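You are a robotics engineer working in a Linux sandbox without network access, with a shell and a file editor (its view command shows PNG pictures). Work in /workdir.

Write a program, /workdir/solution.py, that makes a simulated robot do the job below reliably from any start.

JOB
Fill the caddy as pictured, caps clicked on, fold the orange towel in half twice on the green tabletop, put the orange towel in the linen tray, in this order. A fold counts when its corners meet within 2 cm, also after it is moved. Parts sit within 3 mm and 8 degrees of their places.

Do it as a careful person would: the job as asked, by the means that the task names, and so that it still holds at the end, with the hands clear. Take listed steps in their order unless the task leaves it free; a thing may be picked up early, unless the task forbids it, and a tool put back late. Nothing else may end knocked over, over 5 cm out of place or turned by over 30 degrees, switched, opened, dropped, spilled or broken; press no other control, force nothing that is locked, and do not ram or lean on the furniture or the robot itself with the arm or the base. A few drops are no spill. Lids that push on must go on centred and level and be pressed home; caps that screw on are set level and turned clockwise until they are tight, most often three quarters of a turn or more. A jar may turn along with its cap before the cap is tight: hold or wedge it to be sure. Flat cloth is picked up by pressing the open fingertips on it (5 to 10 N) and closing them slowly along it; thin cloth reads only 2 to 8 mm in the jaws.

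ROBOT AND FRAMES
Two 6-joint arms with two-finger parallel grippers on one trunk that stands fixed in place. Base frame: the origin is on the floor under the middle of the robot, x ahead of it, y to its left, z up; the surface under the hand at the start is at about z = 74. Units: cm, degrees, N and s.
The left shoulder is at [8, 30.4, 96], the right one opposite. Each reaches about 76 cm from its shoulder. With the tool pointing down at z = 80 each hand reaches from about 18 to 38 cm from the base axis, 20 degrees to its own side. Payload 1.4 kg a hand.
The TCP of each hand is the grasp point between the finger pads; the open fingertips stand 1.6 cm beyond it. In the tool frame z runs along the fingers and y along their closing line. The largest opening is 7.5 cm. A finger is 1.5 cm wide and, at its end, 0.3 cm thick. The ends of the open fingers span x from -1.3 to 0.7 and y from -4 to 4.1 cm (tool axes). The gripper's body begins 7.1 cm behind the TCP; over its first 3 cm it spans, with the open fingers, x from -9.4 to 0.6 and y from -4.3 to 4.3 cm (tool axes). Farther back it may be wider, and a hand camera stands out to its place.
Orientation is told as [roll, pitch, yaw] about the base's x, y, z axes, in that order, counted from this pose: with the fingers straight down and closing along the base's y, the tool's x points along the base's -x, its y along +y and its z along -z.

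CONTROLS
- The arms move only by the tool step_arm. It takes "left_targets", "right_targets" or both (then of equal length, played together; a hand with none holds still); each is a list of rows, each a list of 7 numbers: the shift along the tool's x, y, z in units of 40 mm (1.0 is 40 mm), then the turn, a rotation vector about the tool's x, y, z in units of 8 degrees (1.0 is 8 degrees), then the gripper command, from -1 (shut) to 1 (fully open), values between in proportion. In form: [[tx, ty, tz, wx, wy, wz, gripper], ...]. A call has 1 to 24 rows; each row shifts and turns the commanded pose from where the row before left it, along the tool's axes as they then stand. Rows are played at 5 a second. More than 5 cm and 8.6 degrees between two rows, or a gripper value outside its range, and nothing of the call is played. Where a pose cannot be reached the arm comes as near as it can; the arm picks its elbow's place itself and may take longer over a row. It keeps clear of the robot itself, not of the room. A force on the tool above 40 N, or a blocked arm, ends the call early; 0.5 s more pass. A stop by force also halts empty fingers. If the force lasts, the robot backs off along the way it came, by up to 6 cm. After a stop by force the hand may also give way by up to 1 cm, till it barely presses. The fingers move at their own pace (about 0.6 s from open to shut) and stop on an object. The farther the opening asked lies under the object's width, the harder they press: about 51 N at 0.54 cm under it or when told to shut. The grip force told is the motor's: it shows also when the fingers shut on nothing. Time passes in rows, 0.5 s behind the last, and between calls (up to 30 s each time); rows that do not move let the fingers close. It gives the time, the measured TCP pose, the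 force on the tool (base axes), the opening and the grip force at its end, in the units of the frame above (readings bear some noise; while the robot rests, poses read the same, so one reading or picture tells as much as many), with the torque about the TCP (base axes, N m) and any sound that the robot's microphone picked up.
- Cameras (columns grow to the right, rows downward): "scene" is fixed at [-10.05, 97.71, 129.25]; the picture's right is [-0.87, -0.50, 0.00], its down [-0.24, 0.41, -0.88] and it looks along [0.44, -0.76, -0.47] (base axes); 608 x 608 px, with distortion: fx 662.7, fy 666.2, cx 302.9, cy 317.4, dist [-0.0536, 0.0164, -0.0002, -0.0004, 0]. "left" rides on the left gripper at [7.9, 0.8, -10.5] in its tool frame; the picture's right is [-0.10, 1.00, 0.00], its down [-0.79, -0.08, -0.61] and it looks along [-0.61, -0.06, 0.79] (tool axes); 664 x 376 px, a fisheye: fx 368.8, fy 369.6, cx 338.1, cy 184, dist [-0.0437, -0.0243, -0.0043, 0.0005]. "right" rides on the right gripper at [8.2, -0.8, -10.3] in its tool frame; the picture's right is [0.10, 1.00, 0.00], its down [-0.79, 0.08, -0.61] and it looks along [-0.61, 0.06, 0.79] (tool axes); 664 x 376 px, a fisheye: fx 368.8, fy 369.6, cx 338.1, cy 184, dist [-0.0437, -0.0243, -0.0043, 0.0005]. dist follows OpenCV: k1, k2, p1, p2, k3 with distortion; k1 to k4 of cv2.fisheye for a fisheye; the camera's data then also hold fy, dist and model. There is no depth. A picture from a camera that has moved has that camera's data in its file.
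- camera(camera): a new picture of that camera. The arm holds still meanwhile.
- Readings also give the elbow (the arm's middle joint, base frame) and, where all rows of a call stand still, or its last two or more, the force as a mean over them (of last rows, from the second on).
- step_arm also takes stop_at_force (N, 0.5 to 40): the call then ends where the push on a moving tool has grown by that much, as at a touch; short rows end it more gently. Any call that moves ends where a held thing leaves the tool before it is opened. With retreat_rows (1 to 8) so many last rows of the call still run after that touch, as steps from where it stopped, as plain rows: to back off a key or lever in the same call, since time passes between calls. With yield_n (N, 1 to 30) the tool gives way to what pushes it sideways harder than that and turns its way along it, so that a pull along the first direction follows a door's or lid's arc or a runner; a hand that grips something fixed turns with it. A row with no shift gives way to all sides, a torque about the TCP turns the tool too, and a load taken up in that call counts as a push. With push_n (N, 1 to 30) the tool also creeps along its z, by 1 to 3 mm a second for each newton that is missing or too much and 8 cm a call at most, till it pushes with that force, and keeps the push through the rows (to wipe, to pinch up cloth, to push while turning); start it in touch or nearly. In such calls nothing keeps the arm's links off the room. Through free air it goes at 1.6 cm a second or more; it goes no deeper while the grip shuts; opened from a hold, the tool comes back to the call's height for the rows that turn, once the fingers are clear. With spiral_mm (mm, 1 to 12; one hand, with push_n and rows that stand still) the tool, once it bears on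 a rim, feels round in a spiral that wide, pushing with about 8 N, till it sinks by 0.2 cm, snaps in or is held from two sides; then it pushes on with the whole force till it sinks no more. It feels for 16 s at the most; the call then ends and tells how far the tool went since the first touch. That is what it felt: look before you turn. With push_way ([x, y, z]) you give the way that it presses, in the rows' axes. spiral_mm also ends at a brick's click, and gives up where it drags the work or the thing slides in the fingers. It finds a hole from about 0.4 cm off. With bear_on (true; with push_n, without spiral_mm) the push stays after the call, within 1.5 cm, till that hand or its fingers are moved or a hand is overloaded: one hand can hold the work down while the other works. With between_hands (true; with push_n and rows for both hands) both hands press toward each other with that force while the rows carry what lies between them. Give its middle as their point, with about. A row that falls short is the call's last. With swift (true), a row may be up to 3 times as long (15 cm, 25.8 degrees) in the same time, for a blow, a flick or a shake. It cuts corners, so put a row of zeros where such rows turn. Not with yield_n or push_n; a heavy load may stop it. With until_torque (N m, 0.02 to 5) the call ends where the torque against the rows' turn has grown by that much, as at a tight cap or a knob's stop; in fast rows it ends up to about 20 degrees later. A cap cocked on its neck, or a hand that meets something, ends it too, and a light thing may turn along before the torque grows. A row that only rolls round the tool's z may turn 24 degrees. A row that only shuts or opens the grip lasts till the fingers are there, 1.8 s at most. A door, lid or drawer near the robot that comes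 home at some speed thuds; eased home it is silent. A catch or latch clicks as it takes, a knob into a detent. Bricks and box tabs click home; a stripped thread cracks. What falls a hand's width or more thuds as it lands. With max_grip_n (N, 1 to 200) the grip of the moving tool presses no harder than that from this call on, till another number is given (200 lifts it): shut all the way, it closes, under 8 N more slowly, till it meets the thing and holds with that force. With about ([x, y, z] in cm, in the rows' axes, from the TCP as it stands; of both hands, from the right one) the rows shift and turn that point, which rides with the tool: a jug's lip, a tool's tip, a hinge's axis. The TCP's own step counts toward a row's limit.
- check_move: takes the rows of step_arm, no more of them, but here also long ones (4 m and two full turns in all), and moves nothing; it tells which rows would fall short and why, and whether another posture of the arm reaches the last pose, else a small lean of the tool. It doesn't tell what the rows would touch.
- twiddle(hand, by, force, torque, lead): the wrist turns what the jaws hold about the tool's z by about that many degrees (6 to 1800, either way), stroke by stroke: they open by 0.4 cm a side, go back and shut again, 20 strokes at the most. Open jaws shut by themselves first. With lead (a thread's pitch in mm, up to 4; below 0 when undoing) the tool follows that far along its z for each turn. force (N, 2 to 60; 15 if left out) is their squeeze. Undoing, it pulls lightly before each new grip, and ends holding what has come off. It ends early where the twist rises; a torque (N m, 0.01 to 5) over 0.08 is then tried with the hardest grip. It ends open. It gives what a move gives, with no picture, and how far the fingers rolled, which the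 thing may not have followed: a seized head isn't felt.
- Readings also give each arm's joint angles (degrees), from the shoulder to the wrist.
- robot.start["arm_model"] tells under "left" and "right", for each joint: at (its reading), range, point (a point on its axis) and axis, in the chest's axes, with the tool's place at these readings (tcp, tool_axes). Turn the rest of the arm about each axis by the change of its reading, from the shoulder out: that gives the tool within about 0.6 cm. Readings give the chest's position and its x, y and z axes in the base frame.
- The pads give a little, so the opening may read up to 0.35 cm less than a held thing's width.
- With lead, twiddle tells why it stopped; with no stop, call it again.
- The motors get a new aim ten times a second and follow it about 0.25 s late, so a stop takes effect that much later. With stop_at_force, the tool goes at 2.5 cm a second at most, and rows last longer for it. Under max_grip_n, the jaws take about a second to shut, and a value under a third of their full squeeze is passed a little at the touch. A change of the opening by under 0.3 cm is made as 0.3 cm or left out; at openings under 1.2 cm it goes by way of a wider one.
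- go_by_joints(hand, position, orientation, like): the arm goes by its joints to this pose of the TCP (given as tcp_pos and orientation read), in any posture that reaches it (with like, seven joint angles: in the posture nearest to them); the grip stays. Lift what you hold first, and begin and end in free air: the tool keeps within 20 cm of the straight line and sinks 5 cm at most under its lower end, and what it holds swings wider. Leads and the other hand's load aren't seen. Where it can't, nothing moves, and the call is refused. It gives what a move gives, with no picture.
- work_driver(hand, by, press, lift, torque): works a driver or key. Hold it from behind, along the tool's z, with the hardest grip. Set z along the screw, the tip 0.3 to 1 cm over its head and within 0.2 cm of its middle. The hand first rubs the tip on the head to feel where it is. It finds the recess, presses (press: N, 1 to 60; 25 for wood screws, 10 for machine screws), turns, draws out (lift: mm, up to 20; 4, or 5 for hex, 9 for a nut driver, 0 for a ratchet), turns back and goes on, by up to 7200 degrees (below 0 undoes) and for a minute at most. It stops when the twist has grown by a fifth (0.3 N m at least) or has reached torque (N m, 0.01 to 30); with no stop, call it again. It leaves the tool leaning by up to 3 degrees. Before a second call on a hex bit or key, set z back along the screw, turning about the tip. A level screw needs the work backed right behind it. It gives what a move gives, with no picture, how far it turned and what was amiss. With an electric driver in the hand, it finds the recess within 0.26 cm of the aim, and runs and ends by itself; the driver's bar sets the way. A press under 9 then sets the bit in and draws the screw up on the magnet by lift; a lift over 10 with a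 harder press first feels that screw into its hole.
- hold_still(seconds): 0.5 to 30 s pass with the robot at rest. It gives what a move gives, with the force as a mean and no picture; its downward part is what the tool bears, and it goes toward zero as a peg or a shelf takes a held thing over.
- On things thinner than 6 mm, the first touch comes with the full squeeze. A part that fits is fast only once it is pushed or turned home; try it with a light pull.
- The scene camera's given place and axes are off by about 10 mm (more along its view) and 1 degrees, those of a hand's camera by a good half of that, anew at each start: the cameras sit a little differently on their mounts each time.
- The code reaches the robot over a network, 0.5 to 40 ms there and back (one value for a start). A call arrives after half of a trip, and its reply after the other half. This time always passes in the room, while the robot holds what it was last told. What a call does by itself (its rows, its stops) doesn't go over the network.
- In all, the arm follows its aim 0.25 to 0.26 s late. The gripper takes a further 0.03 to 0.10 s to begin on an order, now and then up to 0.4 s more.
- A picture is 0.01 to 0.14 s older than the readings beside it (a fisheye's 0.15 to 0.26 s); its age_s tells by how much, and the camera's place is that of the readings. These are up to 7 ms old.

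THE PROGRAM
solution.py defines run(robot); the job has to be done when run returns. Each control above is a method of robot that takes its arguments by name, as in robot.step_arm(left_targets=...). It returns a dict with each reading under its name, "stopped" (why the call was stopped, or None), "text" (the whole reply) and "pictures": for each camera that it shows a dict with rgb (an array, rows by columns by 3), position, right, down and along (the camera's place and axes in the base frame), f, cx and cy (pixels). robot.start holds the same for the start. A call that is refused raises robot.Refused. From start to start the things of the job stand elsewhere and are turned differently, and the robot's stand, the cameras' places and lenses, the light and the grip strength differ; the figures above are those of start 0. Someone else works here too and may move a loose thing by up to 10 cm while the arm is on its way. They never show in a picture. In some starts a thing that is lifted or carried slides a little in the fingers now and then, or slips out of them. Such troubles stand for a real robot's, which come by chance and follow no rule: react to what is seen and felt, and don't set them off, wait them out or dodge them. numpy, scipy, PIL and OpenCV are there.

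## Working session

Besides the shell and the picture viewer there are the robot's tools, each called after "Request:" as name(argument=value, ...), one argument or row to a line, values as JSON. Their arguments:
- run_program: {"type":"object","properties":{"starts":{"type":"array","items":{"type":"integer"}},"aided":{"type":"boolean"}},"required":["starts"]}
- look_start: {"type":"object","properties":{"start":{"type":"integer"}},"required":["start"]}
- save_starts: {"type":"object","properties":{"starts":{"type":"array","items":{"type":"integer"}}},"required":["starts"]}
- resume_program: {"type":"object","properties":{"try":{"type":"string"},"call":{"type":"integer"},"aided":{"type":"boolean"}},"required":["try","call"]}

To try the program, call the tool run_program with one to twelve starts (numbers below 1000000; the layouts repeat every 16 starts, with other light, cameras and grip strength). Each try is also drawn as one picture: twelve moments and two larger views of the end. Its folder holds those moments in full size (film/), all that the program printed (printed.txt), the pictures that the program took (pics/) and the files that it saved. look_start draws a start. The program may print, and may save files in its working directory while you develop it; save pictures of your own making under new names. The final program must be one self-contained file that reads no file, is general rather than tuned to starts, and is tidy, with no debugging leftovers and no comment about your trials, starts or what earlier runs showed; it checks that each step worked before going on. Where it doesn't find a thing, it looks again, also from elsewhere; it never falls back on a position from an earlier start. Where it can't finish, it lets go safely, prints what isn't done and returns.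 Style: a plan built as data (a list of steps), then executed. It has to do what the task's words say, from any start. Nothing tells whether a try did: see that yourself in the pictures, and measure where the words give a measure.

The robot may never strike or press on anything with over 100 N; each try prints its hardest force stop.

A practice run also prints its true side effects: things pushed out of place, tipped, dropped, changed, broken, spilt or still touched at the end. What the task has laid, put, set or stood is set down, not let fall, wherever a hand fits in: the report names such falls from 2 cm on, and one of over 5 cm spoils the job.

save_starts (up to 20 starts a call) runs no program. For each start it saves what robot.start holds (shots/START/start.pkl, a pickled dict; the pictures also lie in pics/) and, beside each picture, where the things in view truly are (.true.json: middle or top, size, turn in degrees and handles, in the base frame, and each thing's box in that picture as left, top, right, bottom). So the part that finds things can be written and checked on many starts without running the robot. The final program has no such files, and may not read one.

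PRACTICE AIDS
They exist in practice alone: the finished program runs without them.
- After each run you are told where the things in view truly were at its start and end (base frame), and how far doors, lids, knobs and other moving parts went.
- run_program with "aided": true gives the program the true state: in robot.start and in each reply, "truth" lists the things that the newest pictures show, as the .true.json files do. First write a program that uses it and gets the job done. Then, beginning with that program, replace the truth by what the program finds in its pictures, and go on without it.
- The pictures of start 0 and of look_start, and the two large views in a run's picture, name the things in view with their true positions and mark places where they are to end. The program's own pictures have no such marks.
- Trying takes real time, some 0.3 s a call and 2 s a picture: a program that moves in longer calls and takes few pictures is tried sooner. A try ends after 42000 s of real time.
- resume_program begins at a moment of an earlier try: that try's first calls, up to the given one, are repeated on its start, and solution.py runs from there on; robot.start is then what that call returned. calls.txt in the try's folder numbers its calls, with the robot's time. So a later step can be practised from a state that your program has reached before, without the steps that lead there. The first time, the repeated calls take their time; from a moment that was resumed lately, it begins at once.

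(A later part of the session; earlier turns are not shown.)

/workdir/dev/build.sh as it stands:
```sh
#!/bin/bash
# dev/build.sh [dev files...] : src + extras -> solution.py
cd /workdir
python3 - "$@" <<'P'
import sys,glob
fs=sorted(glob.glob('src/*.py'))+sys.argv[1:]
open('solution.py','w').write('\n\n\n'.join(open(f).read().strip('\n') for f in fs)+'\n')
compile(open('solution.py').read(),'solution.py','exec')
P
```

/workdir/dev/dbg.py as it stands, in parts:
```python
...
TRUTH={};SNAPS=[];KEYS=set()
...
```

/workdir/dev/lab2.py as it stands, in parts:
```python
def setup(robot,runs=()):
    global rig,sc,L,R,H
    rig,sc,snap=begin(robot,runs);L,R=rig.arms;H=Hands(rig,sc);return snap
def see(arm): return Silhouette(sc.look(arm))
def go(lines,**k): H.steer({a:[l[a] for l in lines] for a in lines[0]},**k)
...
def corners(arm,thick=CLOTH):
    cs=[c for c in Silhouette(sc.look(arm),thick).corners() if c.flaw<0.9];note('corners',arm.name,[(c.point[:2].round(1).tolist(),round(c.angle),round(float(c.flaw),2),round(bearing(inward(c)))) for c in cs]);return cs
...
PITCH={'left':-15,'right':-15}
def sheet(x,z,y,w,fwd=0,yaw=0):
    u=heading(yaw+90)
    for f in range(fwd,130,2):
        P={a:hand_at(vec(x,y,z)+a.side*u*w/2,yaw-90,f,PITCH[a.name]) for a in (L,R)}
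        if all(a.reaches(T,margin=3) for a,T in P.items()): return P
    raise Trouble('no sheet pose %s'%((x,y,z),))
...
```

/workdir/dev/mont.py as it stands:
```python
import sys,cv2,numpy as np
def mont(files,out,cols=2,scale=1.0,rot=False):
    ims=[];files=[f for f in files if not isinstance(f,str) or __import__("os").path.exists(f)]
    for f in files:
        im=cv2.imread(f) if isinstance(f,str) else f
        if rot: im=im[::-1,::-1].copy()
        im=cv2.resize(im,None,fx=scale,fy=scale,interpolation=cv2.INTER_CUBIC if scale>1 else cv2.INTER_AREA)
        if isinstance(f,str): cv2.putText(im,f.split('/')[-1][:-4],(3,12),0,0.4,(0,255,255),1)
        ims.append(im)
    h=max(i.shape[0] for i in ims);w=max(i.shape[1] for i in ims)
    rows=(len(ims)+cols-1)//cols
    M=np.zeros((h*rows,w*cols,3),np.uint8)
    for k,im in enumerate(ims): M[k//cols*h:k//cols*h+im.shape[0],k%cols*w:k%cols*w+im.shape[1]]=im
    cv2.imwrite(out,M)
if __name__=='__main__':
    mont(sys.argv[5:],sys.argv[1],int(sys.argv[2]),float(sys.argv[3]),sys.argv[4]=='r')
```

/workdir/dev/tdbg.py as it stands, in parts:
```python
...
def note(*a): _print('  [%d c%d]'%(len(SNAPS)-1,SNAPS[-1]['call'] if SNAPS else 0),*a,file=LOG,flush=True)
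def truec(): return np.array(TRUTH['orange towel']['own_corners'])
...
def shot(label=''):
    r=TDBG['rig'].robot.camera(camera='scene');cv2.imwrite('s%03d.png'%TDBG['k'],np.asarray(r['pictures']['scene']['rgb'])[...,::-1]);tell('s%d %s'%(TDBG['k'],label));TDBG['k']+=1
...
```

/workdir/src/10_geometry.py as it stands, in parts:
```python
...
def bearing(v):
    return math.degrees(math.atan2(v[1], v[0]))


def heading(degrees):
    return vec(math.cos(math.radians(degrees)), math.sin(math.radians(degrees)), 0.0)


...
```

```bash
cd /workdir && cat src/70_cloth.py src/75_hands.py; echo ------; cat dev/tdbg.py dev/lab2.py dev/e19.py dev/e20.py dev/res.py dev/dbg.py dev/e11.py
```

```text
# ---------------------------------------------------------------- the towel in pictures

CLOTH = 0.5
PACE = 0.15

# A corner of the towel's outline: its point, the ways of its two edges (the cloth lies anticlockwise from
# the first), its angle, and how far it is from being a sharp meeting of straight edges.
Corner = namedtuple("Corner", "point edges angle flaw")


def inward(corner):
    return unit(corner.edges[0] + corner.edges[1])


def line_through(points):
    """The middle, direction and scatter of points that lie along a line."""
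    middle = points.mean(axis=0)
    _, spread, axes = np.linalg.svd(points - middle, full_matrices=False)
    return middle, axes[0] * np.sign(axes[0] @ (points[-1] - points[0])), spread[1] / math.sqrt(len(points))


def meeting(a, along_a, b, along_b):
    return a + along_a * cross(b - a, along_b)[2] / (cross(along_a, along_b)[2] or 1e-9)


class Silhouette:
    """The towel's outline in a picture, laid on the table: evenly spaced points, anticlockwise from above."""

    def __init__(self, view, thick=CLOTH):
        self.view = view
        core = cv2.morphologyEx((view.labels == ORANGE).astype(np.uint8), cv2.MORPH_OPEN, np.ones((5, 5), np.uint8))
        rim = (cv2.dilate(core, np.ones((11, 11), np.uint8)) > 0) & (view.ruddy > 0.27) & (view.labels != UNSEEN)
        self.mask, self.loops = np.zeros(core.shape, np.uint8), []
        for contour in cv2.findContours(rim.astype(np.uint8), cv2.RETR_EXTERNAL, cv2.CHAIN_APPROX_NONE)[0]:
            if cv2.contourArea(contour) > 250:
                self.trace(contour, thick)

    def trace(self, contour, thick):
        view, pixels = self.view, contour[:, 0].astype(float)
        smooth = ndimage.gaussian_filter1d(pixels, 2.0, axis=0, mode="wrap")
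        normals = unit(np.roll(smooth, -1, axis=0) - np.roll(smooth, 1, axis=0))[:, ::-1] * (-1, 1)
        pixels = ndimage.gaussian_filter1d(pixels, 0.8, axis=0, mode="wrap") + 0.3 * normals
        foot = view.on_level(pixels, TABLE_Z)
        if np.median(foot[:, 0]) > 85 or np.median(np.abs(foot[:, 1])) > 75:
            return
        cv2.fillPoly(self.mask, [contour], 1)
        beyond = np.array([view.labels_at(pixels + reach * normals) for reach in (3, 6, 9)])
        free = (beyond != UNSEEN).all(axis=0) & view.showing(1 << TABLE | 1 << DARK, beyond).any(axis=0)
        ground = view.on_level(smooth, TABLE_Z)
        out = cross(np.roll(ground, -1, axis=0) - np.roll(ground, 1, axis=0), UP[None])
        turned_away = np.einsum("ij,ij->i", out, foot - view.eye) > 0
        points = view.on_level(pixels, TABLE_Z + thick * ndimage.uniform_filter1d(turned_away * 1.0, 3, mode="wrap"))
        points[:, 2] = TABLE_Z
        run = np.r_[0, np.cumsum(np.minimum(np.linalg.norm(np.diff(points, axis=0), axis=1), 3.0))]
        even = np.arange(0, run[-1], PACE)
        self.loops.append((np.column_stack([np.interp(even, run, axis) for axis in points.T]), np.interp(even, run, free) > 0.99))

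    def border(self):
        """The points at which the towel meets the bare table."""
        return np.vstack([np.zeros((0, 3))] + [points[free] for points, free in self.loops])

    def covers(self, points):
        """For points on the table: 1 where the towel shows, 0 where something else does, nan where nothing does."""
        pixels = self.view.project(points)
        shown = self.view.sample(self.mask, pixels.reshape(1, -1, 2)).reshape(pixels.shape[:-1])
        return np.where(self.view.labels_at(pixels) == UNSEEN, np.nan, shown)

    def corners(self, reach=3.0):
        """Where two straight edges meet at about a right angle, the plainest first."""
        found, far = [], round(reach / PACE)
        for points, free in self.loops:
            if len(points) < 4 * far:
                continue
            ahead, behind = (unit(np.roll(points, -k, axis=0) - points) for k in (far // 2, -far // 2))
            bend = np.degrees(np.arctan2(cross(ahead, behind)[:, 2], np.einsum("ij,ij->i", ahead, behind))) % 360
            for i in np.flatnonzero((bend == ndimage.minimum_filter1d(bend, far, mode="wrap")) & (bend < 135)):
                sides = [np.arange(i + 3 * way, i + far * way, way) % len(points) for way in (1, -1)]
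                sides = [side[:np.argmin(np.r_[free[side], False])] for side in sides]
                if min(map(len, sides)) > 0.45 * far and free[i]:
                    (a, first, rough_a), (b, second, rough_b) = (line_through(points[side]) for side in sides)
                    point, angle = meeting(a, first, b, second), (bearing(second) - bearing(first)) % 360
                    blunt = np.linalg.norm(points[np.arange(i - 4, i + 5) % len(points)] - point, axis=1).min()
                    flaw = blunt + 4 * (rough_a + rough_b) + abs(angle - 90) / 60
                    found.append(Corner(point, np.array([first, second]), angle, flaw))
        return sorted(found, key=lambda corner: corner.flaw)


class Footprint:
    """The part of the table that the towel covers, as far as several pictures agree on it."""

    GRID = lattice((10, 85), (-70, 35), (TABLE_Z + 0.3,) * 2, 0.5).reshape(211, 151, 3)

    def __init__(self, silhouettes):
        votes = np.array([silhouette.covers(self.GRID) for silhouette in silhouettes])
        parts, count = ndimage.label(ndimage.binary_opening((votes == 1).any(axis=0) & ~(votes == 0).any(axis=0)))
        self.mask = parts == 1 + np.argmax(np.bincount(parts.ravel(), minlength=2)[1:])
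        self.points = self.GRID[self.mask] * (1, 1, 0) + TABLE_Z * UP
        self.area = 0.25 * len(self.points)
        if self.area < 60:
            raise Trouble("the towel does not show")
        self.middle = self.points.mean(axis=0)

    def ends(self):
        """The two points that lie farthest apart."""
        hull = self.points[ConvexHull(self.points[:, :2]).vertices]
        return hull[list(np.unravel_index(cdist(hull, hull).argmax(), (len(hull),) * 2))]

    def outward(self, point):
        """The way out of the towel at a point of its outline."""
        return unit(level(point) - self.points[np.linalg.norm(self.points - level(point), axis=1) < 7].mean(axis=0))
# ---------------------------------------------------------------- hands on cloth

TIP = vec(-0.12, 0.0, 1.65)
PRESS = 6.0
STANDBY = {"left": (27, 30, 98, 0, -20), "right": (28, -36, 98, 0, 10)}

# A pinch: where the finger on the cloth stands, the way to the other finger, how far off that one starts,
# and the hand's yaw and pitch.
Pinch = namedtuple("Pinch", "point out opening yaw pitch")


def level(point, z=TABLE_Z):
    return vec(point[0], point[1], z)


def hand_at(tip, yaw, roll=0.0, pitch=0.0):
    """The hand with its fingertips at a point, rolled about a level line along its yaw."""
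    R = tool_axes(roll, 0, yaw) @ TOOL_DOWN @ tool_axes(0, pitch, 0)
    return pose(vec(*tip) - R @ TIP, R)


def tip_of(arm):
    return apply(arm.pose(), TIP)


def leant_out(arm, T, margin=3.0):
    """A pose leant about the fingertips, away from the shoulder, as far as the arm needs to reach it."""
    tip = T @ pose(TIP)
    axis = cross(unit((tip[:3, 3] - arm.kin.points[0]) * (1, 1, 0)), UP)
    for lean in (*range(0, 80, 2), *range(-2, -30, -2)):
        leant = nudged(tip, np.r_[0, 0, 0, math.radians(lean) * axis]) @ pose(-TIP)
        if arm.reaches(leant, margin=margin):
            return leant
    raise Trouble(f"the {arm.name} hand cannot reach {tip[:3, 3].round(1)}")


class Hands:
    """Moves the two hands past each other, and pinches up cloth."""

    def __init__(self, rig, scene):
        self.rig, self.scene = rig, scene

    def other(self, arm):
        return self.rig.left if arm is self.rig.right else self.rig.right

    def steer(self, goals, step=2.5, **options):
        """Take the fingertips on straight lines through lists of poses."""
        poses = {arm: [arm.pose()] for arm in goals}
        for ends in zip(*goals.values()):
            ends = {arm: leant_out(arm, T, 2.0) for arm, T in zip(goals, ends)}
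            count = max(steps_between(poses[arm][-1], T, step) for arm, T in ends.items())
            for arm, T in ends.items():
                A, B = poses[arm][-1] @ pose(TIP), T @ pose(TIP)
                poses[arm] += [leant_out(arm, blend(A, B, (i + 1) / count) @ pose(-TIP), 0.5) for i in range(count)]
        paths = {arm: arm.along(poses[arm][1:]) for arm in goals}
        arm = next(iter(goals))
        theirs = paths.get(self.other(arm), itertools.repeat(None))
        gap = min(apart(arm, T, self.other(arm), q) for T, q in zip(poses[arm][1:], theirs))
        if gap < 2:
            note("APART", gap)
        if gap < 0:
            raise Trouble("the hands would meet")
        self.rig.play(paths, **options)

    def stand_by(self, arm):
        self.rig.travel(arm, station(*STANDBY[arm.name]), 93.0, WIDEST)

    @staticmethod
    def pinching(pinch, width):
        """The hand in a pinch, at a width of its jaws. It is rolled so that the outer finger is on the table."""
        side = np.sign(heading(pinch.yaw + 90) @ pinch.out)
        middle = level(pinch.point) + (pinch.out + UP * math.sin(math.radians(5))) * width / 2
        return hand_at(middle, pinch.yaw, -5 * side, pinch.pitch)

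    def plan(self, arm, point, out, opening, yaws=None, pitch=-15):
        """The most comfortable pinch that the hand has room for, or None."""
        yaws = sorted((wrap(bearing(out) + turn) for turn in (90, -90)), key=lambda yaw: abs(yaw - facing(arm, point))) if yaws is None else yaws
        for yaw, lean in itertools.product(yaws, (0, -5, -10, 5, -15, 10, -20, 15, -25, 20, -30, 25, 30, 35, 40)):
            pinch = Pinch(level(point), out, opening, yaw, pitch + lean)
            wide, shut = self.pinching(pinch, opening), self.pinching(pinch, 0.0)
            poses = wide, shut, shifted(wide, 4 * UP)
            if (arm.reaches(*poses) and clearance(self.scene, wide, opening) > 0.7
                    and min(apart(arm, T, self.other(arm)) for T in poses) > 1.0):
                return pinch
        return None

    def hover(self, arm, pinch, height):
        """Come in from the hand's own side, to a height above a pinch."""
        T = shifted(self.pinching(pinch, pinch.opening), height * UP)
        aside = unit((tip_of(arm) - T[:3, 3]) * (1, 1, 0)) * min(5.0, norm((tip_of(arm) - T[:3, 3])[:2]))
        self.steer({arm: [shifted(T, aside + 3 * UP), T]}, 3.0, opening=pinch.opening, rest=2)

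    def pinch(self, arm, pinch):
        """Pin the cloth with one finger, sweep its edge up with the other and lift. Returns whether it holds."""
        rig = self.rig
        rig.move(arm, self.pinching(pinch, pinch.opening), 0.7)
        rig.play({arm: [arm.goal] * 2}, push=-PRESS * UP, rest=1, max_grip_n=200)
        for _ in range(3):
            widths = np.linspace(arm.opening, 0, 2 + int(arm.opening / 0.65))[1:]
            try:
                rig.play({arm: arm.along([self.pinching(pinch, width) for width in widths])}, 0.0, -PRESS * UP, rest=2)
                break
            except Stopped:
                arm.adrift, arm.opening = False, arm.width
        w = arm.width
        rig.play({arm: [arm.goal] + arm.line(shifted(self.pinching(pinch, 0.0), 3 * UP), 1.0, arm.goal)}, rest=1)
        note("pinched", arm.name, pinch.point[:2], round(pinch.yaw), pinch.pitch, w, arm.width)
        return self.holds(arm)

    @staticmethod
    def holds(arm):
        return arm.opening < 0.1 and 0.12 < arm.width < 3.5
------
TDBG={'n':0,'k':0,'obj':None}
class Counted:
    def __init__(s,robot): s.r=robot
    def __getattr__(s,name):
        f=getattr(s.r,name)
        if name in('start','Refused'): return f
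        def g(**k):
            TDBG['n']+=1;r=f(**k)
            for t in r.get('truth') or []: TRUTH[t['name']]=t
            return r
        return g
_snapshot=snapshot
def snapshot(sc):
    d=_snapshot(sc);d['call']=TDBG['n']+1;o=TDBG['obj']
    if o is not None:
        d['state']={k:copy.deepcopy({a.name:x for a,x in v.items()} if isinstance(v,dict) else v) for k,v in vars(o).items() if k not in('rig','scene','hands','left','right','arms')}
    return d
def note(*a): _print('  [%d c%d]'%(len(SNAPS)-1,SNAPS[-1]['call'] if SNAPS else 0),*a,file=LOG,flush=True)
def truec(): return np.array(TRUTH['orange towel']['own_corners'])
def tell(label=''):
    t=TRUTH.get('orange towel');rig=TDBG['rig'];f=lambda v:' '.join('%.1f'%x for x in v)
    hands=['L',f(tip_of(rig.left)),rig.left.width,'R',f(tip_of(rig.right)),rig.right.width]
    if t is None: return note(label,*hands)
    C=truec();note(label,' | '.join(map(f,C)),'sides',f(np.linalg.norm(C-np.roll(C,-1,0),axis=1)),'open',t['lies_open'],*hands)
def shot(label=''):
    r=TDBG['rig'].robot.camera(camera='scene');cv2.imwrite('s%03d.png'%TDBG['k'],np.asarray(r['pictures']['scene']['rgb'])[...,::-1]);tell('s%d %s'%(TDBG['k'],label));TDBG['k']+=1
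def begin(robot,runs=()):
    """a fresh rig, or the state of the snapshot that the try is resumed from"""
    if len(robot.start['pictures'])>1:
        rig=Rig(Counted(robot));TDBG['rig']=rig;return rig,Scene(rig),None
    name,pic=next(iter(robot.start['pictures'].items()))
    def unlike(run,i): return np.abs(cv2.imread('/workdir/runs/%s/r%03d.png'%(run,i))[...,::-1].astype(float)-pic['rgb']).mean()
    close=[(run,i) for run in runs for i,s in enumerate(pickle.load(open('/workdir/runs/%s/snaps.pkl'%run,'rb'))) if norm(vec(*s['pic']['position'])-pic['position'])<0.3]
    rig,sc,snap=resumed(robot,[min(close,key=lambda e:unlike(*e))]);rig.robot=Counted(robot);TDBG['rig']=rig;TDBG['n']=snap.get('call',0)
    for t in snap['truth']: TRUTH[t['name']]=t
    return rig,sc,snap
def adopt(obj,snap):
    TDBG['obj']=obj
    for k,v in (snap or {}).get('state',{}).items(): setattr(obj,k,{getattr(obj.rig,a):x for a,x in v.items()} if isinstance(v,dict) else v)
    return obj
def setup(robot,runs=()):
    global rig,sc,L,R,H
    rig,sc,snap=begin(robot,runs);L,R=rig.arms;H=Hands(rig,sc);return snap
def see(arm): return Silhouette(sc.look(arm))
def go(lines,**k): H.steer({a:[l[a] for l in lines] for a in lines[0]},**k)
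def taut(make,w0,w1,step=2,lim=1.2):
    for w in np.arange(w0,w1,step):
        go([make(w)],rest=1);got=(tip_of(L)-tip_of(R))[1];note('  w',w,round(got,2),L.width,R.width)
        if w-got>lim: break
    return got
def corners(arm,thick=CLOTH):
    cs=[c for c in Silhouette(sc.look(arm),thick).corners() if c.flaw<0.9];note('corners',arm.name,[(c.point[:2].round(1).tolist(),round(c.angle),round(float(c.flaw),2),round(bearing(inward(c)))) for c in cs]);return cs
def take(arm,c,toward,depth=3.8,side=1.5,gap=1.2,pitch=-15,way=1):
    for k in range(2):
        i=int(np.argmax(c.edges@unit(level(toward)-c.point)));along=c.edges[i];into=cross(UP,along)*(1-2*i)
        p=H.plan(arm,c.point+depth*into+side*along,-into,depth+gap,[bearing(along*way)],pitch)
        if k==0:
            H.hover(arm,p,2.5);c=min(corners(arm)+[c._replace(point=c.point+1.5*UP)],key=lambda d:norm(d.point-c.point));c=c._replace(point=level(c.point))
    ok=H.pinch(arm,p);see(arm);tell('took');return p
PITCH={'left':-15,'right':-15}
def sheet(x,z,y,w,fwd=0,yaw=0):
    u=heading(yaw+90)
    for f in range(fwd,130,2):
        P={a:hand_at(vec(x,y,z)+a.side*u*w/2,yaw-90,f,PITCH[a.name]) for a in (L,R)}
        if all(a.reaches(T,margin=3) for a,T in P.items()): return P
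    raise Trouble('no sheet pose %s'%((x,y,z),))
def line(x,z,yl,w,yaws,pitch=(0,0)): return {L:hand_at((x,yl,z),yaws[0],0,pitch[0]),R:hand_at((x,yl-w,z),yaws[1],0,pitch[1])}
def run(robot):
    try: body(robot)
    except Exception as e:
        import traceback;print('TROUBLE',e);note(' < '.join('%s:%d'%(f.name,f.lineno) for f in traceback.extract_tb(e.__traceback__)[::-1]))
    finally: dump()
def run(robot):
    rig,sc,snap=begin(robot);L,R=rig.arms;H=Hands(rig,sc)
    def see(arm): return Silhouette(sc.look(arm))
    def line(x,z,yl,w,yaws,pitch=(0,0)): return {L:hand_at((x,yl,z),yaws[0],0,pitch[0]),R:hand_at((x,yl-w,z),yaws[1],0,pitch[1])}
    def go(lines,**k): H.steer({a:[l[a] for l in lines] for a in (L,R)},**k)
    def taut(make,w0,w1,step=2):
        for w in np.arange(w0,w1,step):
            go([make(w)],rest=1);got=(tip_of(L)-tip_of(R))[1]
            if w-got>1.2: break
        note('span',w,got,L.width,R.width);return got
    def corners(arm):
        cs=[c for c in see(arm).corners() if c.flaw<0.9];note('corners',[(c.point[:2].round(1).tolist(),round(c.angle),round(float(c.flaw),2),round(bearing(inward(c)))) for c in cs]);return cs
    def lay(yl,w,yaws,d):
        go([line(27,74+d+4,yl,w,yaws)],rest=8);shot('hang')
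        go([line(27,74+d+2,yl,w,yaws),line(46,74+d-4,yl,w,yaws)],step=2);shot('ramp')
        go([line(57,74+d-12,yl,w,yaws),line(57,81,yl,w-4,yaws)],step=2,rest=1);shot('laid')
    def take(arm,c,toward):
        for k in range(2):
            i=int(np.argmax(c.edges@unit(level(toward)-c.point)));along=c.edges[i];into=cross(UP,along)*(1-2*i)
            p=H.plan(arm,c.point+3.8*into+1.5*along,-into,5.0,[bearing(along)])
            if k==0:
                H.hover(arm,p,2.5);c=min(corners(arm)+[c._replace(point=c.point+1.5*UP)],key=lambda d:norm(d.point-c.point));c=c._replace(point=level(c.point))
        ok=H.pinch(arm,p);see(arm);tell('took');return p
    def free(arm,at,yaw):
        rig.set_jaws([arm],WIDEST,rest=2);rig.rise(arm,90);rig.travel(arm,vantage(sc,arm,level(at),90,0,yaw),90);return [c for c in corners(arm) if c.point[0]<46]
    try:
        for a in rig.arms: rig.settle(a)
        H.stand_by(R);Filler(rig,sc).survey([sc.caddy],3);rig.travel(L,station(*PARK['left']),93)
        S=[]
        for st in ((32,-8,96,-5,50),(36,0,92,-10,30),(28,-30,100,5,-20),(27,-20,98,0,20)):
            rig.travel(R,station(*st),93,WIDEST);v=sc.look(R);S.append(Silhouette(v));note([t.name for t in sc.update(v)])
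        F=Footprint(S[-1:]);rig.travel(R,vantage(sc,R,F.middle,90,0,80),90);S.append(see(R));H.stand_by(R)
        rig.travel(L,vantage(sc,L,F.middle,90,0,-70),93);S.append(see(L));H.stand_by(L);F=Footprint(S[-3:])
        a,b=sorted(F.ends(),key=lambda p:-p[1]);note('heap',F.middle,F.area,a,b);shot()
        for arm,e in((R,b),(L,a)):
            out=F.outward(e)
            for depth,opening in((4.5,5.7),(6.5,7)):
                p=H.plan(arm,e-depth*out,out,opening,pitch=-5);H.hover(arm,p,5);see(arm)
                if H.pinch(arm,p): break
            see(arm);tell()
            if arm is R: H.steer({R:[hand_at(level(a+(10,-24,0),84),p.yaw)]})
        yl=6;yaws=(0,0)
        w=taut(lambda w:line(42,104,yl,w,yaws),28,60)-1
        lay(yl,w,yaws,22)
        cs=free(L,(38,yl-10),-30);held=vec(57,yl,74)
        p=take(L,cs[0],held);yaws=(-45,0)
        w=taut(lambda w:line(42,106,yl,w,yaws),34,60)-1
        lay(yl,w,yaws,26)
        cs=free(R,(36,yl-12),30)
        q=take(R,cs[0],held);shot()
    except Exception as e:
        import traceback;print('TROUBLE',e);note(traceback.format_exc())
    finally: dump()
def body(robot):
    setup(robot,['036_start5']);PITCH['right']=-12;y=-9;w=26.5
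    H.steer({L:[hand_at((30,8,90),30),hand_at((36,8,102),-40,0,-15)],R:[hand_at((50,-2,90),-20,0,-15),hand_at((52,-9,102),-45,0,-15)]})
    go([sheet(46,108,y,w-1)])
    go([sheet(44,116,y,w),sheet(40,124,y,w),sheet(30,124,y,w)],rest=10);shot('hang')
    go([sheet(30,121.5,y,w),sheet(38,118.5,y,w)],step=1.5);shot()
    go([sheet(46,112,y,w),sheet(58,97,y,w)],step=2,rest=2);shot();cs=corners(L);corners(R)
    a,b=sorted([c.point for c in cs if c.point[0]<45][:2],key=lambda p:-p[1]);m=(a+b)/2;yaw=bearing(a-b)-90;f=heading(yaw)
    def at(d,z,fwd=0): p=m+d*f;return sheet(p[0],z,p[1],w,fwd,yaw)
    go([at(24,95),at(14,89.5),at(7,82)],step=1.5,rest=2);shot();corners(L);corners(R)
    go([at(3.7,76)],step=1,rest=2);shot();corners(L);corners(R)
    go([at(1.2,76.2)],step=0.5,opening=5,rest=3);shot('open');see(L);see(R)
    go([at(1.2,86)],step=1,rest=3);shot('up');corners(L,1);corners(R,1)
def resumed(robot,runs):
    class F: start=pickle.load(open('/workdir/shots/0/start.pkl','rb'))
    rig=Rig(F);sc=Scene(rig);rig.robot=robot
    name,pic=next(iter(robot.start['pictures'].items()))
    allsn=[(norm(vec(*s['pic']['position'])-pic['position']),run,i,s) for run,i in runs for s in [pickle.load(open('/workdir/runs/%s/snaps.pkl'%run,'rb'))[i]]]
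    d,run,i,snap=min(allsn,key=lambda e:e[0]);note('resumed',run,i,d)
    n=len(snap['mean']);sc.mean[:n]=snap['mean'];sc.cov[:n,:n]=snap['cov']
    for a in rig.arms: vars(a).update(copy.deepcopy(snap['arms'][a.name]))
    for n,(h,o,pl,se) in snap['things'].items():
        t=sc.things[n];t.holder=None if h is None else sc.things.get(h) or getattr(rig,h);t.offset=o;t.placed=pl;t.seated=se
    return rig,sc,snap
import time,pickle
np.set_printoptions(suppress=True,linewidth=250,precision=2)
NAMES={'caddy':'shower caddy','blue bottle':'shampoo bottle','green bottle':'shower gel bottle','pink bottle':'conditioner bottle','mug':'tooth mug','blue cap':'blue bottle cap','green cap':'green bottle cap','pink cap':'pink bottle cap','soap':'guest soap','brush':'small nail brush','coin holder':'token holder','coin':'shower coin'}
TRUTH={};SNAPS=[];KEYS=set()
_print=print;LOG=open('log.txt','w')
def note(*a): _print('  [%d]'%(len(SNAPS)-1),*a,file=LOG,flush=True)
def print(*a): note('##',*a);_print(' '.join(map(str,a))[:150])
def snapshot(sc):
    return dict(mean=sc.mean.copy(),cov=sc.cov.copy(),arms={a.name:{k:copy.deepcopy(v) for k,v in vars(a).items() if k not in('errors','index','kin')} for a in sc.rig.arms},
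        things={n:(t.holder.name if t.holder else None,t.offset,t.placed,t.seated) for n,t in sc.things.items()})
_look=Scene.look
def _look2(self,arm):
    rb=self.rig.robot;snap=snapshot(self);snap['arm']=arm.name
    class P:
        def camera(s,camera):
            p=rb.camera(camera=camera);snap['truth']=p.get('truth',[]);snap['pic']={k:v for k,v in p['pictures'][camera].items() if k!='rgb'};return p
    self.rig.robot=P()
    try: v=_look(self,arm)
    finally: self.rig.robot=rb
    for t in snap['truth']: TRUTH[t['name']]=t
    v.number=len(SNAPS);SNAPS.append(snap);cv2.imwrite('r%03d.png'%v.number,v.rgb[...,::-1].astype(np.uint8));return v
Scene.look=_look2
_update=Scene.update
def _update2(self,view,wanted=None):
    seen=_update(self,view,wanted)
    im=np.ascontiguousarray(view.rgb[...,::-1].astype(np.uint8))
    for t in self.things.values():
        if t.found:
            for x in outline(view,t.shape,t.pose(),self.around(view,t))[1]: cv2.circle(im,tuple(np.rint(x*16).astype(int)),10,(0,0,255) if t in seen else (255,255,0),-1,cv2.LINE_AA,4)
    cv2.imwrite('o%03d.jpg'%view.number,im[::-1,::-1])
    return seen
Scene.update=_update2
_take=Rig.take
def _take2(self,reply):
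    new=[k for k in reply if not k.startswith(('left','right','chest')) and k not in('stopped','text','t','pictures','truth','stops so far')]
    if new: note('REPLY t',reply.get('t'),{k:reply[k] for k in new})
    _take(self,reply)
Rig.take=_take2
def tru(n): return np.array(TRUTH[NAMES[n]]['centre']) if NAMES[n] in TRUTH else np.zeros(3)
def dump(): pickle.dump(SNAPS,open('snaps.pkl','wb'))
def run(robot):
    rig=Rig(robot);sc=Scene(rig);F=Filler(rig,sc);arm=rig.left
    try:
        for a in rig.arms: rig.settle(a)
        rig.travel(rig.right,station(*PARK['right']),95)
        F.survey()
        for seat in SEATS:
            note(seat.thing)
            try: F.fill(seat);note('TRUE rel',tru(seat.thing)-tru(seat.base),TRUTH.get(NAMES[seat.thing],{}).get('tilt'),'caddy',tru('caddy'))
            except Trouble as e: print('TROUBLE',e)
    finally: dump()
```

```bash
cd /workdir && cat src/60_parts.py; cat dev/mm.py dev/lg.sh; dev/lg.sh 037
```

```text
# ---------------------------------------------------------------- filling the caddy

SURVEY = [(36, 28, 96, 0, 0), (22, 46, 98, 0, 0), (23, 14, 98, 0, 0), (30, 40, 98, 0, 80), (30, 22, 98, 0, -70),
          (40, 50, 96, -10, 0), (42, 8, 96, -10, 0), (28, 22, 98, 0, 95), (24, 54, 98, 5, 35), (26, 4, 96, 0, -30)]
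PARK = {"left": (30, 44, 99, -10, 0), "right": (28, -33, 100, -10, 0)}
PECKS = [0, -0.1, 0.1, 0, -0.22, 0.22, 0]

# The toe's way in: how far it is drawn past its place, how far it dips under the rim, and the share of the lean.
TOE_FIRST = [(-0.38, 0.1, 1), (-0.33, 0.4, 1), (-0.1, 0.45, 1), (0.13, 0.48, 1), (0.33, 0.5, 1),
             (0.33, 0.55, 0.75), (0.28, 0.62, 0.5), (0.22, 0.7, 0.25), (0.15, 0.82, 0)]

# A seat: what goes in, onto what and where, how it is taken, how far below the rim it ends, the point of its
# bottom that goes in first, the lean (degrees about x and y) that makes that point the lowest, the way it is
# then drawn against the wall, and whether it clicks.
Seat = namedtuple("Seat", "thing base at grip depth toe lean draw clicks", defaults=((0, 0, 0),) * 3 + (False,))


def station(x, y, z, pitch, yaw):
    return pose((x, y, z), tool_axes(0, pitch, yaw))


def clicked(sounds):
    return "snap" in sounds or "click" in sounds


class Filler:
    """Takes the loose parts with the left hand and seats them."""

    def __init__(self, rig, scene):
        self.rig, self.scene, self.arm = rig, scene, rig.left
        self.seat = self.thing = self.base = self.hold = self.home = None

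    def look(self, wanted=None):
        view = self.scene.look(self.arm)
        for thing in self.scene.held_by(self.arm):
            if not self.is_holding():
                raise Trouble(f"the {thing.name} has left the fingers")
            self.scene.measure_held(view, thing)
        return self.scene.update(view, wanted)

    def is_holding(self):
        return self.arm.width > max(0.07, self.hold.width - 0.6) and self.arm.width < self.hold.width + 0.35

    def survey(self, wanted=None, least=3):
        """Look over the table from one place after another, and closely at each hint, until the things are found."""
        scene, arm = self.scene, self.arm
        places = [station(*place) for place in SURVEY if arm.reaches(station(*place))]
        for count in range(24):
            missing = [thing for thing in wanted or scene.things.values() if not thing.found and thing is not scene.tray]
            if count >= least and not missing:
                return
            if count == max(least, 1):
                scene.glance()
            hinted = [thing.holder or thing for thing in missing if (thing.holder or thing).hints]
            if count >= least and hinted and count % 3 < 2:
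                spot = hinted[0].hints.pop(0)
                hinted[0].hints = [other for other in hinted[0].hints if norm((other - spot)[:2]) > 3]
                try:
                    place = vantage(scene, arm, vec(*spot[:2], TABLE_Z + hinted[0].height / 2), CRUISE + 2, -15)
                except Trouble:
                    continue
            elif places:
                place = places.pop(0)
            else:
                continue
            self.rig.travel(arm, place, 93.0, WIDEST)
            self.look()

    def fill(self, seat):
        """Seat a part, starting over when it was moved, has slipped or does not go in."""
        self.seat, self.thing, self.base = seat, self.scene.things[seat.thing], self.scene.things[seat.base]
        if self.base is not self.scene.caddy and not self.base.seated:
            raise Trouble(f"the {self.base.name} is not in its place")
        tried, staged = [], False
        for _ in range(8):
            self.survey([self.thing, self.base], 0)
            if not (self.thing.found and self.base.found):
                raise Trouble(f"the {self.thing.name} is not to be found")
            try:
                rim = seat.depth * UP
                ways_in = [pose(rim + 3 * UP), self.leant(rim + UP, 1), self.leant(rim - 0.5 * UP, 1)]
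                hold = choose_hold(self.scene, self.arm, self.thing, seat.grip, self.base,
                                   self.base.pose() @ pose(seat.at), ways_in, tried)
                if hold is None or (hold.cost > 3.0 and not staged):
                    staged = True
                    self.stage(tried)
                    continue
                self.take(hold, tried)
                self.bring()
                self.insert()
                fast = seat.clicks and self.press()
                self.release(self.base, pose(seat.at))
                self.check(fast)
                return
            except Trouble as trouble:
                print(f"{self.thing.name}: {trouble}")
                self.recover()
        raise Trouble(f"the {self.thing.name} would not go into its place")

    def stage(self, tried):
        """Move a thing that no one grip can take to its seat to where it is easier to get at."""
        scene, thing = self.scene, self.thing
        for spot, yaw in zip(free_spots(scene, thing)[::3], (0, 30, -30, 60, -60, 0)):
            place = on_table(*spot[:2], yaw)
            hold = choose_hold(scene, self.arm, thing, self.seat.grip, scene.caddy, place, [pose(4 * UP)], tried)
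            if hold is not None:
                self.take(hold, tried)
                place = place @ pose(R=self.upright())
                self.home = None, None, place
                self.set_down()
                tried.clear()
                return
        raise Trouble("the hand has no room to take it")

    def take(self, hold, tried):
        """Close in on the thing, looking at each stage, grip it and lift it."""
        rig, scene, arm, thing, grip = self.rig, self.scene, self.arm, self.thing, self.seat.grip
        self.hold = hold
        planned = thing.pose()
        tried.append((planned @ hold.pick)[:3, :3])
        _, pitch, yaw = tool_angles(tried[-1])
        rig.travel(arm, vantage(scene, arm, apply(planned, (0, 0, thing.height / 2)), CRUISE, pitch, yaw), CRUISE, WIDEST)
        for stage, rise in enumerate((thing.height - grip.height + 2.2, 0.0, 0.0)):
            if not self.spots(thing) and (stage == 0 or not thing.found):
                raise Trouble("it does not show where it was")
            drift = difference(thing.pose(), planned)
            if norm(drift[:3]) > 1.2 or norm(drift[3:]) > 0.2:
                tried.clear()
                raise Trouble("it has been moved")
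            target = shifted(thing.pose() @ hold.pick, rise * UP)
            if stage == 0:
                rig.travel(arm, target, CRUISE, hold.opening)
            elif stage == 1:
                rig.move(arm, target, 1.0, rest=2)
            else:
                rig.trim(arm, target, within=0.12)
        rig.set_jaws([arm], 0.0, rest=5, max_grip_n=grip.force)
        note("took", arm.width, vec(*hold.gaps, hold.cost), tool_angles(arm.pose()[:3, :3]), tool_angles((self.base.pose() @ hold.place)[:3, :3]), apply(inverse(arm.pose()), thing.pose()[:3, 3]) - inverse(hold.pick)[:3, 3])
        if not self.is_holding():
            raise Trouble("the fingers missed it")
        self.home = thing.holder, thing.offset, thing.pose()
        offset = inverse(arm.pose()) @ thing.pose()
        if thing.period:
            across = max((sign * axis for axis in offset[:3, :2].T for sign in (1, -1)), key=lambda axis: axis[1])
            offset = nudged(offset, np.r_[0, 0, 0, cross(across, vec(0, 1, 0))])
        offset[1, 3] -= apply(offset, (0, 0, grip.height))[1]
        thing.put_on(arm, offset)
        rig.move(arm, shifted(arm.pose(), 3 * UP), 1.0, rest=2)
        self.look()

    def spots(self, thing):
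        """Look, and tell whether the thing showed."""
        if thing.holder is None or thing.holder.name == "coin holder":
            return (thing.holder or thing) in self.look(thing.holder or thing)
        view = self.scene.look(self.arm)
        unmasked = copy.copy(view)
        unmasked.labels = view.labels.copy()
        self.scene.update(view)
        unmasked.pose = view.pose
        return self.scene.measure_seated(unmasked, thing)

    def carrying_level(self):
        return max(CRUISE, CRUISE - 2.5 + self.arm.pose()[2, 3] - self.thing.pose()[2, 3])

    def leant(self, shift, leaning):
        """The thing's pose in its seat's frame, for a shift of its toe and a share of its lean."""
        return pose(vec(*self.seat.toe) + shift, rot(np.radians(self.seat.lean) * leaning)) @ pose(-vec(*self.seat.toe))

    def upright(self):
        """How the thing will be turned in its seat."""
        R = (self.hold.place @ inverse(self.hold.pick))[:3, :3]
        return R if self.thing.name == "coin" else turn_z(bearing(R[:, 0]))

    def hand_for(self, shift, leaning=0.0):
        seated = self.base.pose() @ pose(self.seat.at) @ self.leant(shift, leaning) @ pose(R=self.upright())
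        return seated @ inverse(self.thing.offset)

    def foot(self):
        """Where the thing is, from its seat."""
        return apply(inverse(self.base.pose()), self.thing.pose()[:3, 3]) - self.seat.at

    def lower(self, shift, leaning=0.0, step=0.4, rest=0):
        self.rig.creep(self.arm, self.hand_for(shift, leaning), self.thing.offset[:3, 3], step, rest=rest)

    def bring(self):
        self.rig.travel(self.arm, self.hand_for((0, 0, self.seat.depth + 3.0)), self.carrying_level())
        note("bring", [t.name for t in self.look(self.scene.caddy) if t.seated or t is self.scene.caddy])

    def insert(self):
        """Lower the thing into its seat. It goes in toe first, is drawn against the wall and stood up.

        Where it meets the rim, lift it, look again and try a little aside. A touch from below turns the wrist
        forward, so what is not drawn in is offered a little short.
        """
        arm, rim, way = self.arm, self.seat.depth * UP, vec(*self.seat.draw)
        probe, short = max(-0.1, self.seat.depth - 1.5) * UP, 0.0 if way.any() else -0.2
        for peck in PECKS:
            aside = vec(short, peck, 0)
            start = aside - 0.38 * way + rim
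            self.lower(start + UP, 1, 0.7, rest=2)
            self.look()
            self.lower(start + 0.35 * UP, 1)
            if way.any():
                poses = [self.hand_for(aside + slide * way + rim - dip * UP, lean) for slide, dip, lean in TOE_FIRST]
                self.rig.play({arm: arm.along(poses + [self.hand_for(aside + 0.08 * way + probe)])}, rest=2)
            else:
                self.rig.trim(arm, self.hand_for(start + 0.15 * UP), self.thing.offset[:3, 3], 0.16)
                self.lower(aside + probe, step=0.3, rest=2)
            self.look()
            x, y, z = self.foot()
            note("peck", aside, "seen", self.foot(), round(tilt_of(self.thing.pose()), 1), arm.force)
            sunk = self.seat.depth - z
            if sunk > 0.9 or (sunk > 0.45 and math.hypot(x, y) < 0.5 and tilt_of(self.thing.pose()) < 4):
                if probe[2] > 0:
                    self.lower(vec(x, y, -0.1))
                return
            short = float(np.clip(short - 0.15 * np.sign(x) * (abs(x) > 0.45), -0.5, 0.2))
            self.lower(aside + rim + 1.8 * UP, step=0.8)
        raise Trouble("it does not go in")

    def press(self):
        """Press straight down, harder and harder. Returns whether it clicked."""
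        rig, arm = self.rig, self.arm
        rig.heard, rest = "", arm.here
        rig.set_jaws([arm], 0.0, max_grip_n=45)
        try:
            for push in (8, 14, 20, 25, 30, 34):
                rig.play({arm: [rest] * 2}, push=-push * UP, rest=2)
                note("press", push, self.foot(), arm.force, rig.heard)
                if clicked(rig.heard):
                    break
            rig.play({arm: [rest] * 3})
        except Stopped as stop:
            print(f"{self.thing.name}: {stop}")
        return clicked(rig.heard)

    def release(self, holder, offset):
        self.thing.put_on(holder, offset)
        self.rig.set_jaws([self.arm], min(WIDEST, self.arm.width + 0.7), rest=3)
        self.rig.rise(self.arm, max(CRUISE, self.arm.pose()[2, 3] + 5))

    def check(self, fast):
        """See that the thing sits in its place. One that lies on the rim stays known as it lies there."""
        thing = self.thing
        middle = apply(thing.pose(), (0, 0, thing.height / 2))
        for pitch, yaw in ((-15, 0), (-10, -45), (-10, 45)):
            self.rig.travel(self.arm, vantage(self.scene, self.arm, middle, CRUISE, pitch, yaw), CRUISE, WIDEST)
            if self.spots(thing):
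                x, y, z = self.foot()
                note("check", self.foot(), round(tilt_of(thing.pose()), 1), thing.offset[:3, 0], fast)
                astray = math.hypot(x, y) > 0.35 + 0.3 * self.seat.depth or z > 0.2 + 0.23 * self.seat.depth
                if not fast and (astray or tilt_of(thing.pose()) > 6):
                    raise Trouble("it sits askew")
                break
        else:
            note("check failed")
        if self.seat.clicks and not fast:
            raise Trouble("it has not clicked")
        thing.put_on(self.base, pose(self.seat.at), seated=True)

    def set_down(self):
        """Put what the hand holds where it is at home."""
        rig, arm, thing = self.rig, self.arm, self.thing
        holder, offset, place = self.home
        try:
            rig.travel(arm, shifted(place @ inverse(thing.offset), 4 * UP), self.carrying_level())
            self.scene.measure_held(self.scene.look(arm), thing)
            rig.move(arm, shifted(place @ inverse(thing.offset), -0.15 * UP), 0.5, rest=1)
        except Trouble as trouble:
            print(f"{thing.name}: {trouble}")
        if holder is None:
            self.scene.forget(thing, (*thing.pose()[:2, 3], bearing(thing.pose()[:3, 0])), 0.4, 4.0)
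        self.release(holder, offset)

    def recover(self):
        """Leave the hand empty and high. What it still holds is set down where it came from."""
        rig, arm, thing = self.rig, self.arm, self.thing
        if thing.holder is arm and self.is_holding():
            self.set_down()
            return
        if thing.holder is arm:
            thing.hints = [vec(*thing.pose()[:2, 3], 0)]
            thing.lose()
        rig.set_jaws([arm], max(arm.width, self.hold.opening) if self.hold else WIDEST)
        rig.rise(arm, CRUISE)


BOTTLE_GRIP = Grip(6.6, PAD, {None: 3.8}, 20, 1.2, -10)
CAP_GRIP = Grip(1.3, PAD, {None: 2.7}, 25, 1.0, -10)
SEATS = [*(Seat(f"{name} bottle", "caddy", (*at, FLOOR), BOTTLE_GRIP, 2.57, (-1.89, 0, 0), (0, -9, 0), (-1, 0, 0))
           for name, at in RINGS.items()),
         *(Seat(f"{name} cap", f"{name} bottle", (0, 0, COLLAR), CAP_GRIP, 1.16, (-0.95, 0, 0), (0, -9, 0), (1, 0, 0), True)
           for name in RINGS),
         Seat("soap", "caddy", (*SOAP_DISH, FLOOR), Grip(2.3, PAD, {0: 5.0, 90: 3.4}, 15, 1.0, -28), 0.87,
              (-1.7, 2.5, 0), (-8, -12.5, 0), (-1, 0.7, 0)),
         Seat("brush", "caddy", (*BRUSH_DISH, FLOOR), Grip(2.3, PAD, {0: 6.4, 90: 2.4}, 15, 1.0, -28), 0.87,
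              (-1.2, 3.2, 0), (-6.3, -17, 0), (-1, 0.7, 0)),
         Seat("mug", "caddy", (*MUG_RING, FLOOR), Grip(5.6, PAD, {None: 4.85}, 12, 1.2, -20), 1.57,
              (-2.15, 0, 0), (0, -7, 0), (-1, 0, 0)),
         Seat("coin", "caddy", (*SLOT, FLOOR + 1.3), Grip(0.0, PAD + (0, 0, 1.05), {0: 0.2}, 15, 1.0, -15), 1.22)]
"""mm.py RUNNO COLS SCALE r4 s2 ... : montage of hand (upright) and cropped scene pictures"""
import sys,glob;sys.path.insert(0,'/workdir/dev')
from mont import mont
import cv2
R=glob.glob('/workdir/runs/%s*/'%sys.argv[1])[0];ims=[]
for k in sys.argv[4:]:
    im=cv2.imread(R+'%s%03d.%s'%(k[0].lower(),int(k[1:]),'jpg' if k[0]=='o' else 'png'))
    if im is None: continue
    im=im[::-1,::-1].copy() if k[0]=='r' else im if k[0]=='o' else cv2.resize(im[0:344] if k[0]=='S' else im[130:400,70:547],(664,376))
    cv2.putText(im,k,(3,16),0,0.6,(0,255,255),1);ims.append(im)
mont(ims,'/workdir/v/m.png',int(sys.argv[2]),float(sys.argv[3]))
#!/bin/bash
# lg.sh RUNNO : the log of a run
for f in /workdir/runs/$1*/log.txt; do echo "== $f"; sed 's/array//g;s/np.float64//g;s/  */ /g' $f | cut -c1-${2:-230}; done
== /workdir/runs/037_start5/log.txt
 [-1 c0] resumed 036_start5 2 0.024494897427827633
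 [-1 c0] APART 0.19351164095080922
 [-1 c0] APART 0.4659517453611947
 [-1 c0] s0 hang 28.2 5.9 124.2 | 30.3 6.2 77.5 | 28.9 -21.2 76.6 | 29.2 -21.9 123.4 sides 46.7 27.5 46.8 27.8 open 0.07 L 30.1 4.1 124.1 0.49 R 29.5 -22.5 123.6 0.46
 [-1 c0] s1 36.9 6.1 118.5 | 28.7 7.4 74.4 | 30.2 -22.1 74.4 | 37.9 -21.4 118.6 sides 44.9 29.5 44.9 27.5 open 0.2 L 38.2 4.1 118.3 0.49 R 37.9 -22.2 118.1 0.46
 [-1 c0] s2 57.8 6.6 97.3 | 29.4 8.1 74.5 | 31.6 -21.4 74.7 | 58.2 -20.7 97.6 sides 36.5 29.6 35.1 27.3 open 0.59 L 58.0 4.3 97.9 0.49 R 58.0 -22.3 96.5 0.46
 [0 c101] corners left [([29.7, -23.1], 79, 0.57, 49)]
 [1 c102] corners right [([80.7, -45.0], 102, 0.85, 134)]
 [1 c102] ## TROUBLE not enough values to unpack (expected 2, got 1)
 [1 c102] body:1969 < run:1956
```

```bash
cd /workdir && python3 dev/mm.py 037 3 0.8 s0 s1 s2 r0 r1 && ls runs/037_start5
```

```text
calls.txt
film
film.png
log.txt
pics
printed.txt
r000.png
r001.png
s000.png
s001.png
s002.png
snaps.pkl
solution.py
```

View /workdir/v/m.png

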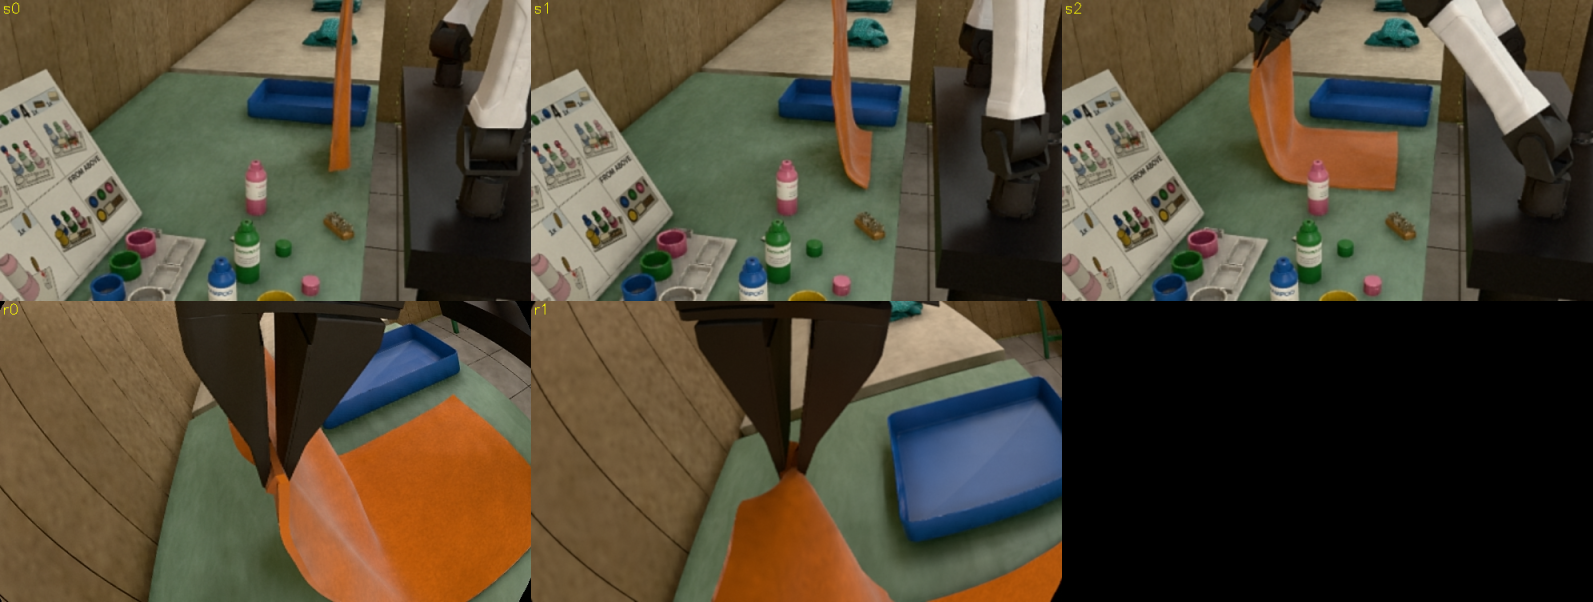

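```bash
cd /workdir && cat > dev/e21.py <<'EOF'
def body(robot):
    setup(robot,['037_start5']);PITCH['right']=-12;y=-9;w=26.5
    C=truec();a,b=C[1],C[2];m=(a+b)/2;yaw=bearing(a-b)-90;f=heading(yaw)
    def at(d,z,fwd=0): p=m+d*f;return sheet(p[0],z,p[1],w,fwd,yaw)
    go([at(24,95),at(16,90.5)],step=1.5,rest=2);shot();corners(L);corners(R)
    go([at(7,82)],step=1.5,rest=2);shot();corners(L);corners(R)
    go([at(3.7,76)],step=1,rest=2);shot();corners(L);corners(R)
    go([at(1.2,76.2)],step=0.5,opening=5,rest=3);shot('open');see(L);see(R)
    go([at(1.2,86)],step=1,rest=3);shot('up');corners(L,1);corners(R,1)
    note({k:v for k,v in TRUTH['orange towel'].items()})
EOF
dev/build.sh dev/dbg.py dev/res.py dev/tdbg.py dev/lab2.py dev/e21.py; tail -5 runs/037_start5/calls.txt
```

```text
98 177.2 s camera
99 181.9 s step_arm
100 181.9 s camera
101 181.9 s camera
102 182.0 s camera
```

Request:
resume_program(
  try="037_start5",
  call=102,
  aided=true,
)

```text
start 5: the program ran to its end; ended at 198 s after 20 calls; force stops 0; side effects: none; picture: runs/038_start5/film.png
truly, at the start (base frame, cm): shampoo bottle middle [40.8, 48.7, 79.1], turned -102.0 degrees; shower gel bottle middle [39.7, 38.6, 79.1], turned -61.0 degrees; conditioner bottle middle [42.8, 18.5, 79.1], turned 176.0 degrees; tooth mug middle [32.6, 51.9, 77.5], turned 15.0 degrees; guest soap middle [33.6, 62.7, 75.1], turned -150.0 degrees; small nail brush middle [26.9, 22.4, 75.2], turned -50.0 degrees; shower coin middle [42.4, 28.9, 75.8], turned -113.0 degrees; blue bottle cap middle [49.3, 56.6, 75.0], turned 50.0 degrees; green bottle cap middle [35.4, 31.1, 75.0], turned 165.0 degrees; pink bottle cap middle [29.6, 39.9, 75.0], turned 172.0 degrees; orange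 towel middle [50.1, -6.4, 76.1], its own corners [[49.3, -0.8, 74.2], [58.5, -14.3, 74.3], [51.1, -19.2, 75.3], [43.6, 4.9, 74.3]], 26% lying open; green tabletop top [57.0, 4.0, 74.0], turned 90.0 degrees; kit basket top [39.9, -37.8, 74.4], turned -92.0 degrees; token holder middle [42.6, 28.8, 74.7], turned -113.0 degrees; linen tray middle [39.9, -37.8, 76.2], turned -92.0 degrees
truly, at the end (base frame, cm): shampoo bottle middle [40.8, 48.7, 79.1], turned -102.0 degrees; shower gel bottle middle [39.7, 38.6, 79.1], turned -61.0 degrees; conditioner bottle middle [42.8, 18.5, 79.1], turned 176.0 degrees; tooth mug middle [32.6, 51.9, 77.5], turned 15.0 degrees; guest soap middle [33.6, 62.7, 75.1], turned -150.0 degrees; small nail brush middle [26.9, 22.4, 75.2], turned -50.0 degrees; blue bottle cap middle [49.3, 56.6, 75.0], turned 50.0 degrees; green bottle cap middle [35.4, 31.1, 75.0], turned 165.0 degrees; pink bottle cap middle [29.6, 39.9, 75.0], turned 172.0 degrees; orange towel middle [41.4, -5.1, 74.7], its own corners [[28.4, 9.6, 75.5], [29.4, 8.1, 74.3], [31.3, -21.4, 74.7], [29.6, -19.0, 74.3]], 52% lying open; green tabletop top [57.0, 4.0, 74.0], turned 90.0 degrees; kit basket top [39.9, -37.8, 74.4], turned -92.0 degrees; linen tray middle [39.9, -37.8, 76.2], turned -92.0 degrees; shower caddy middle [55.0, 41.5, 75.7], turned -90.0 degrees
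```

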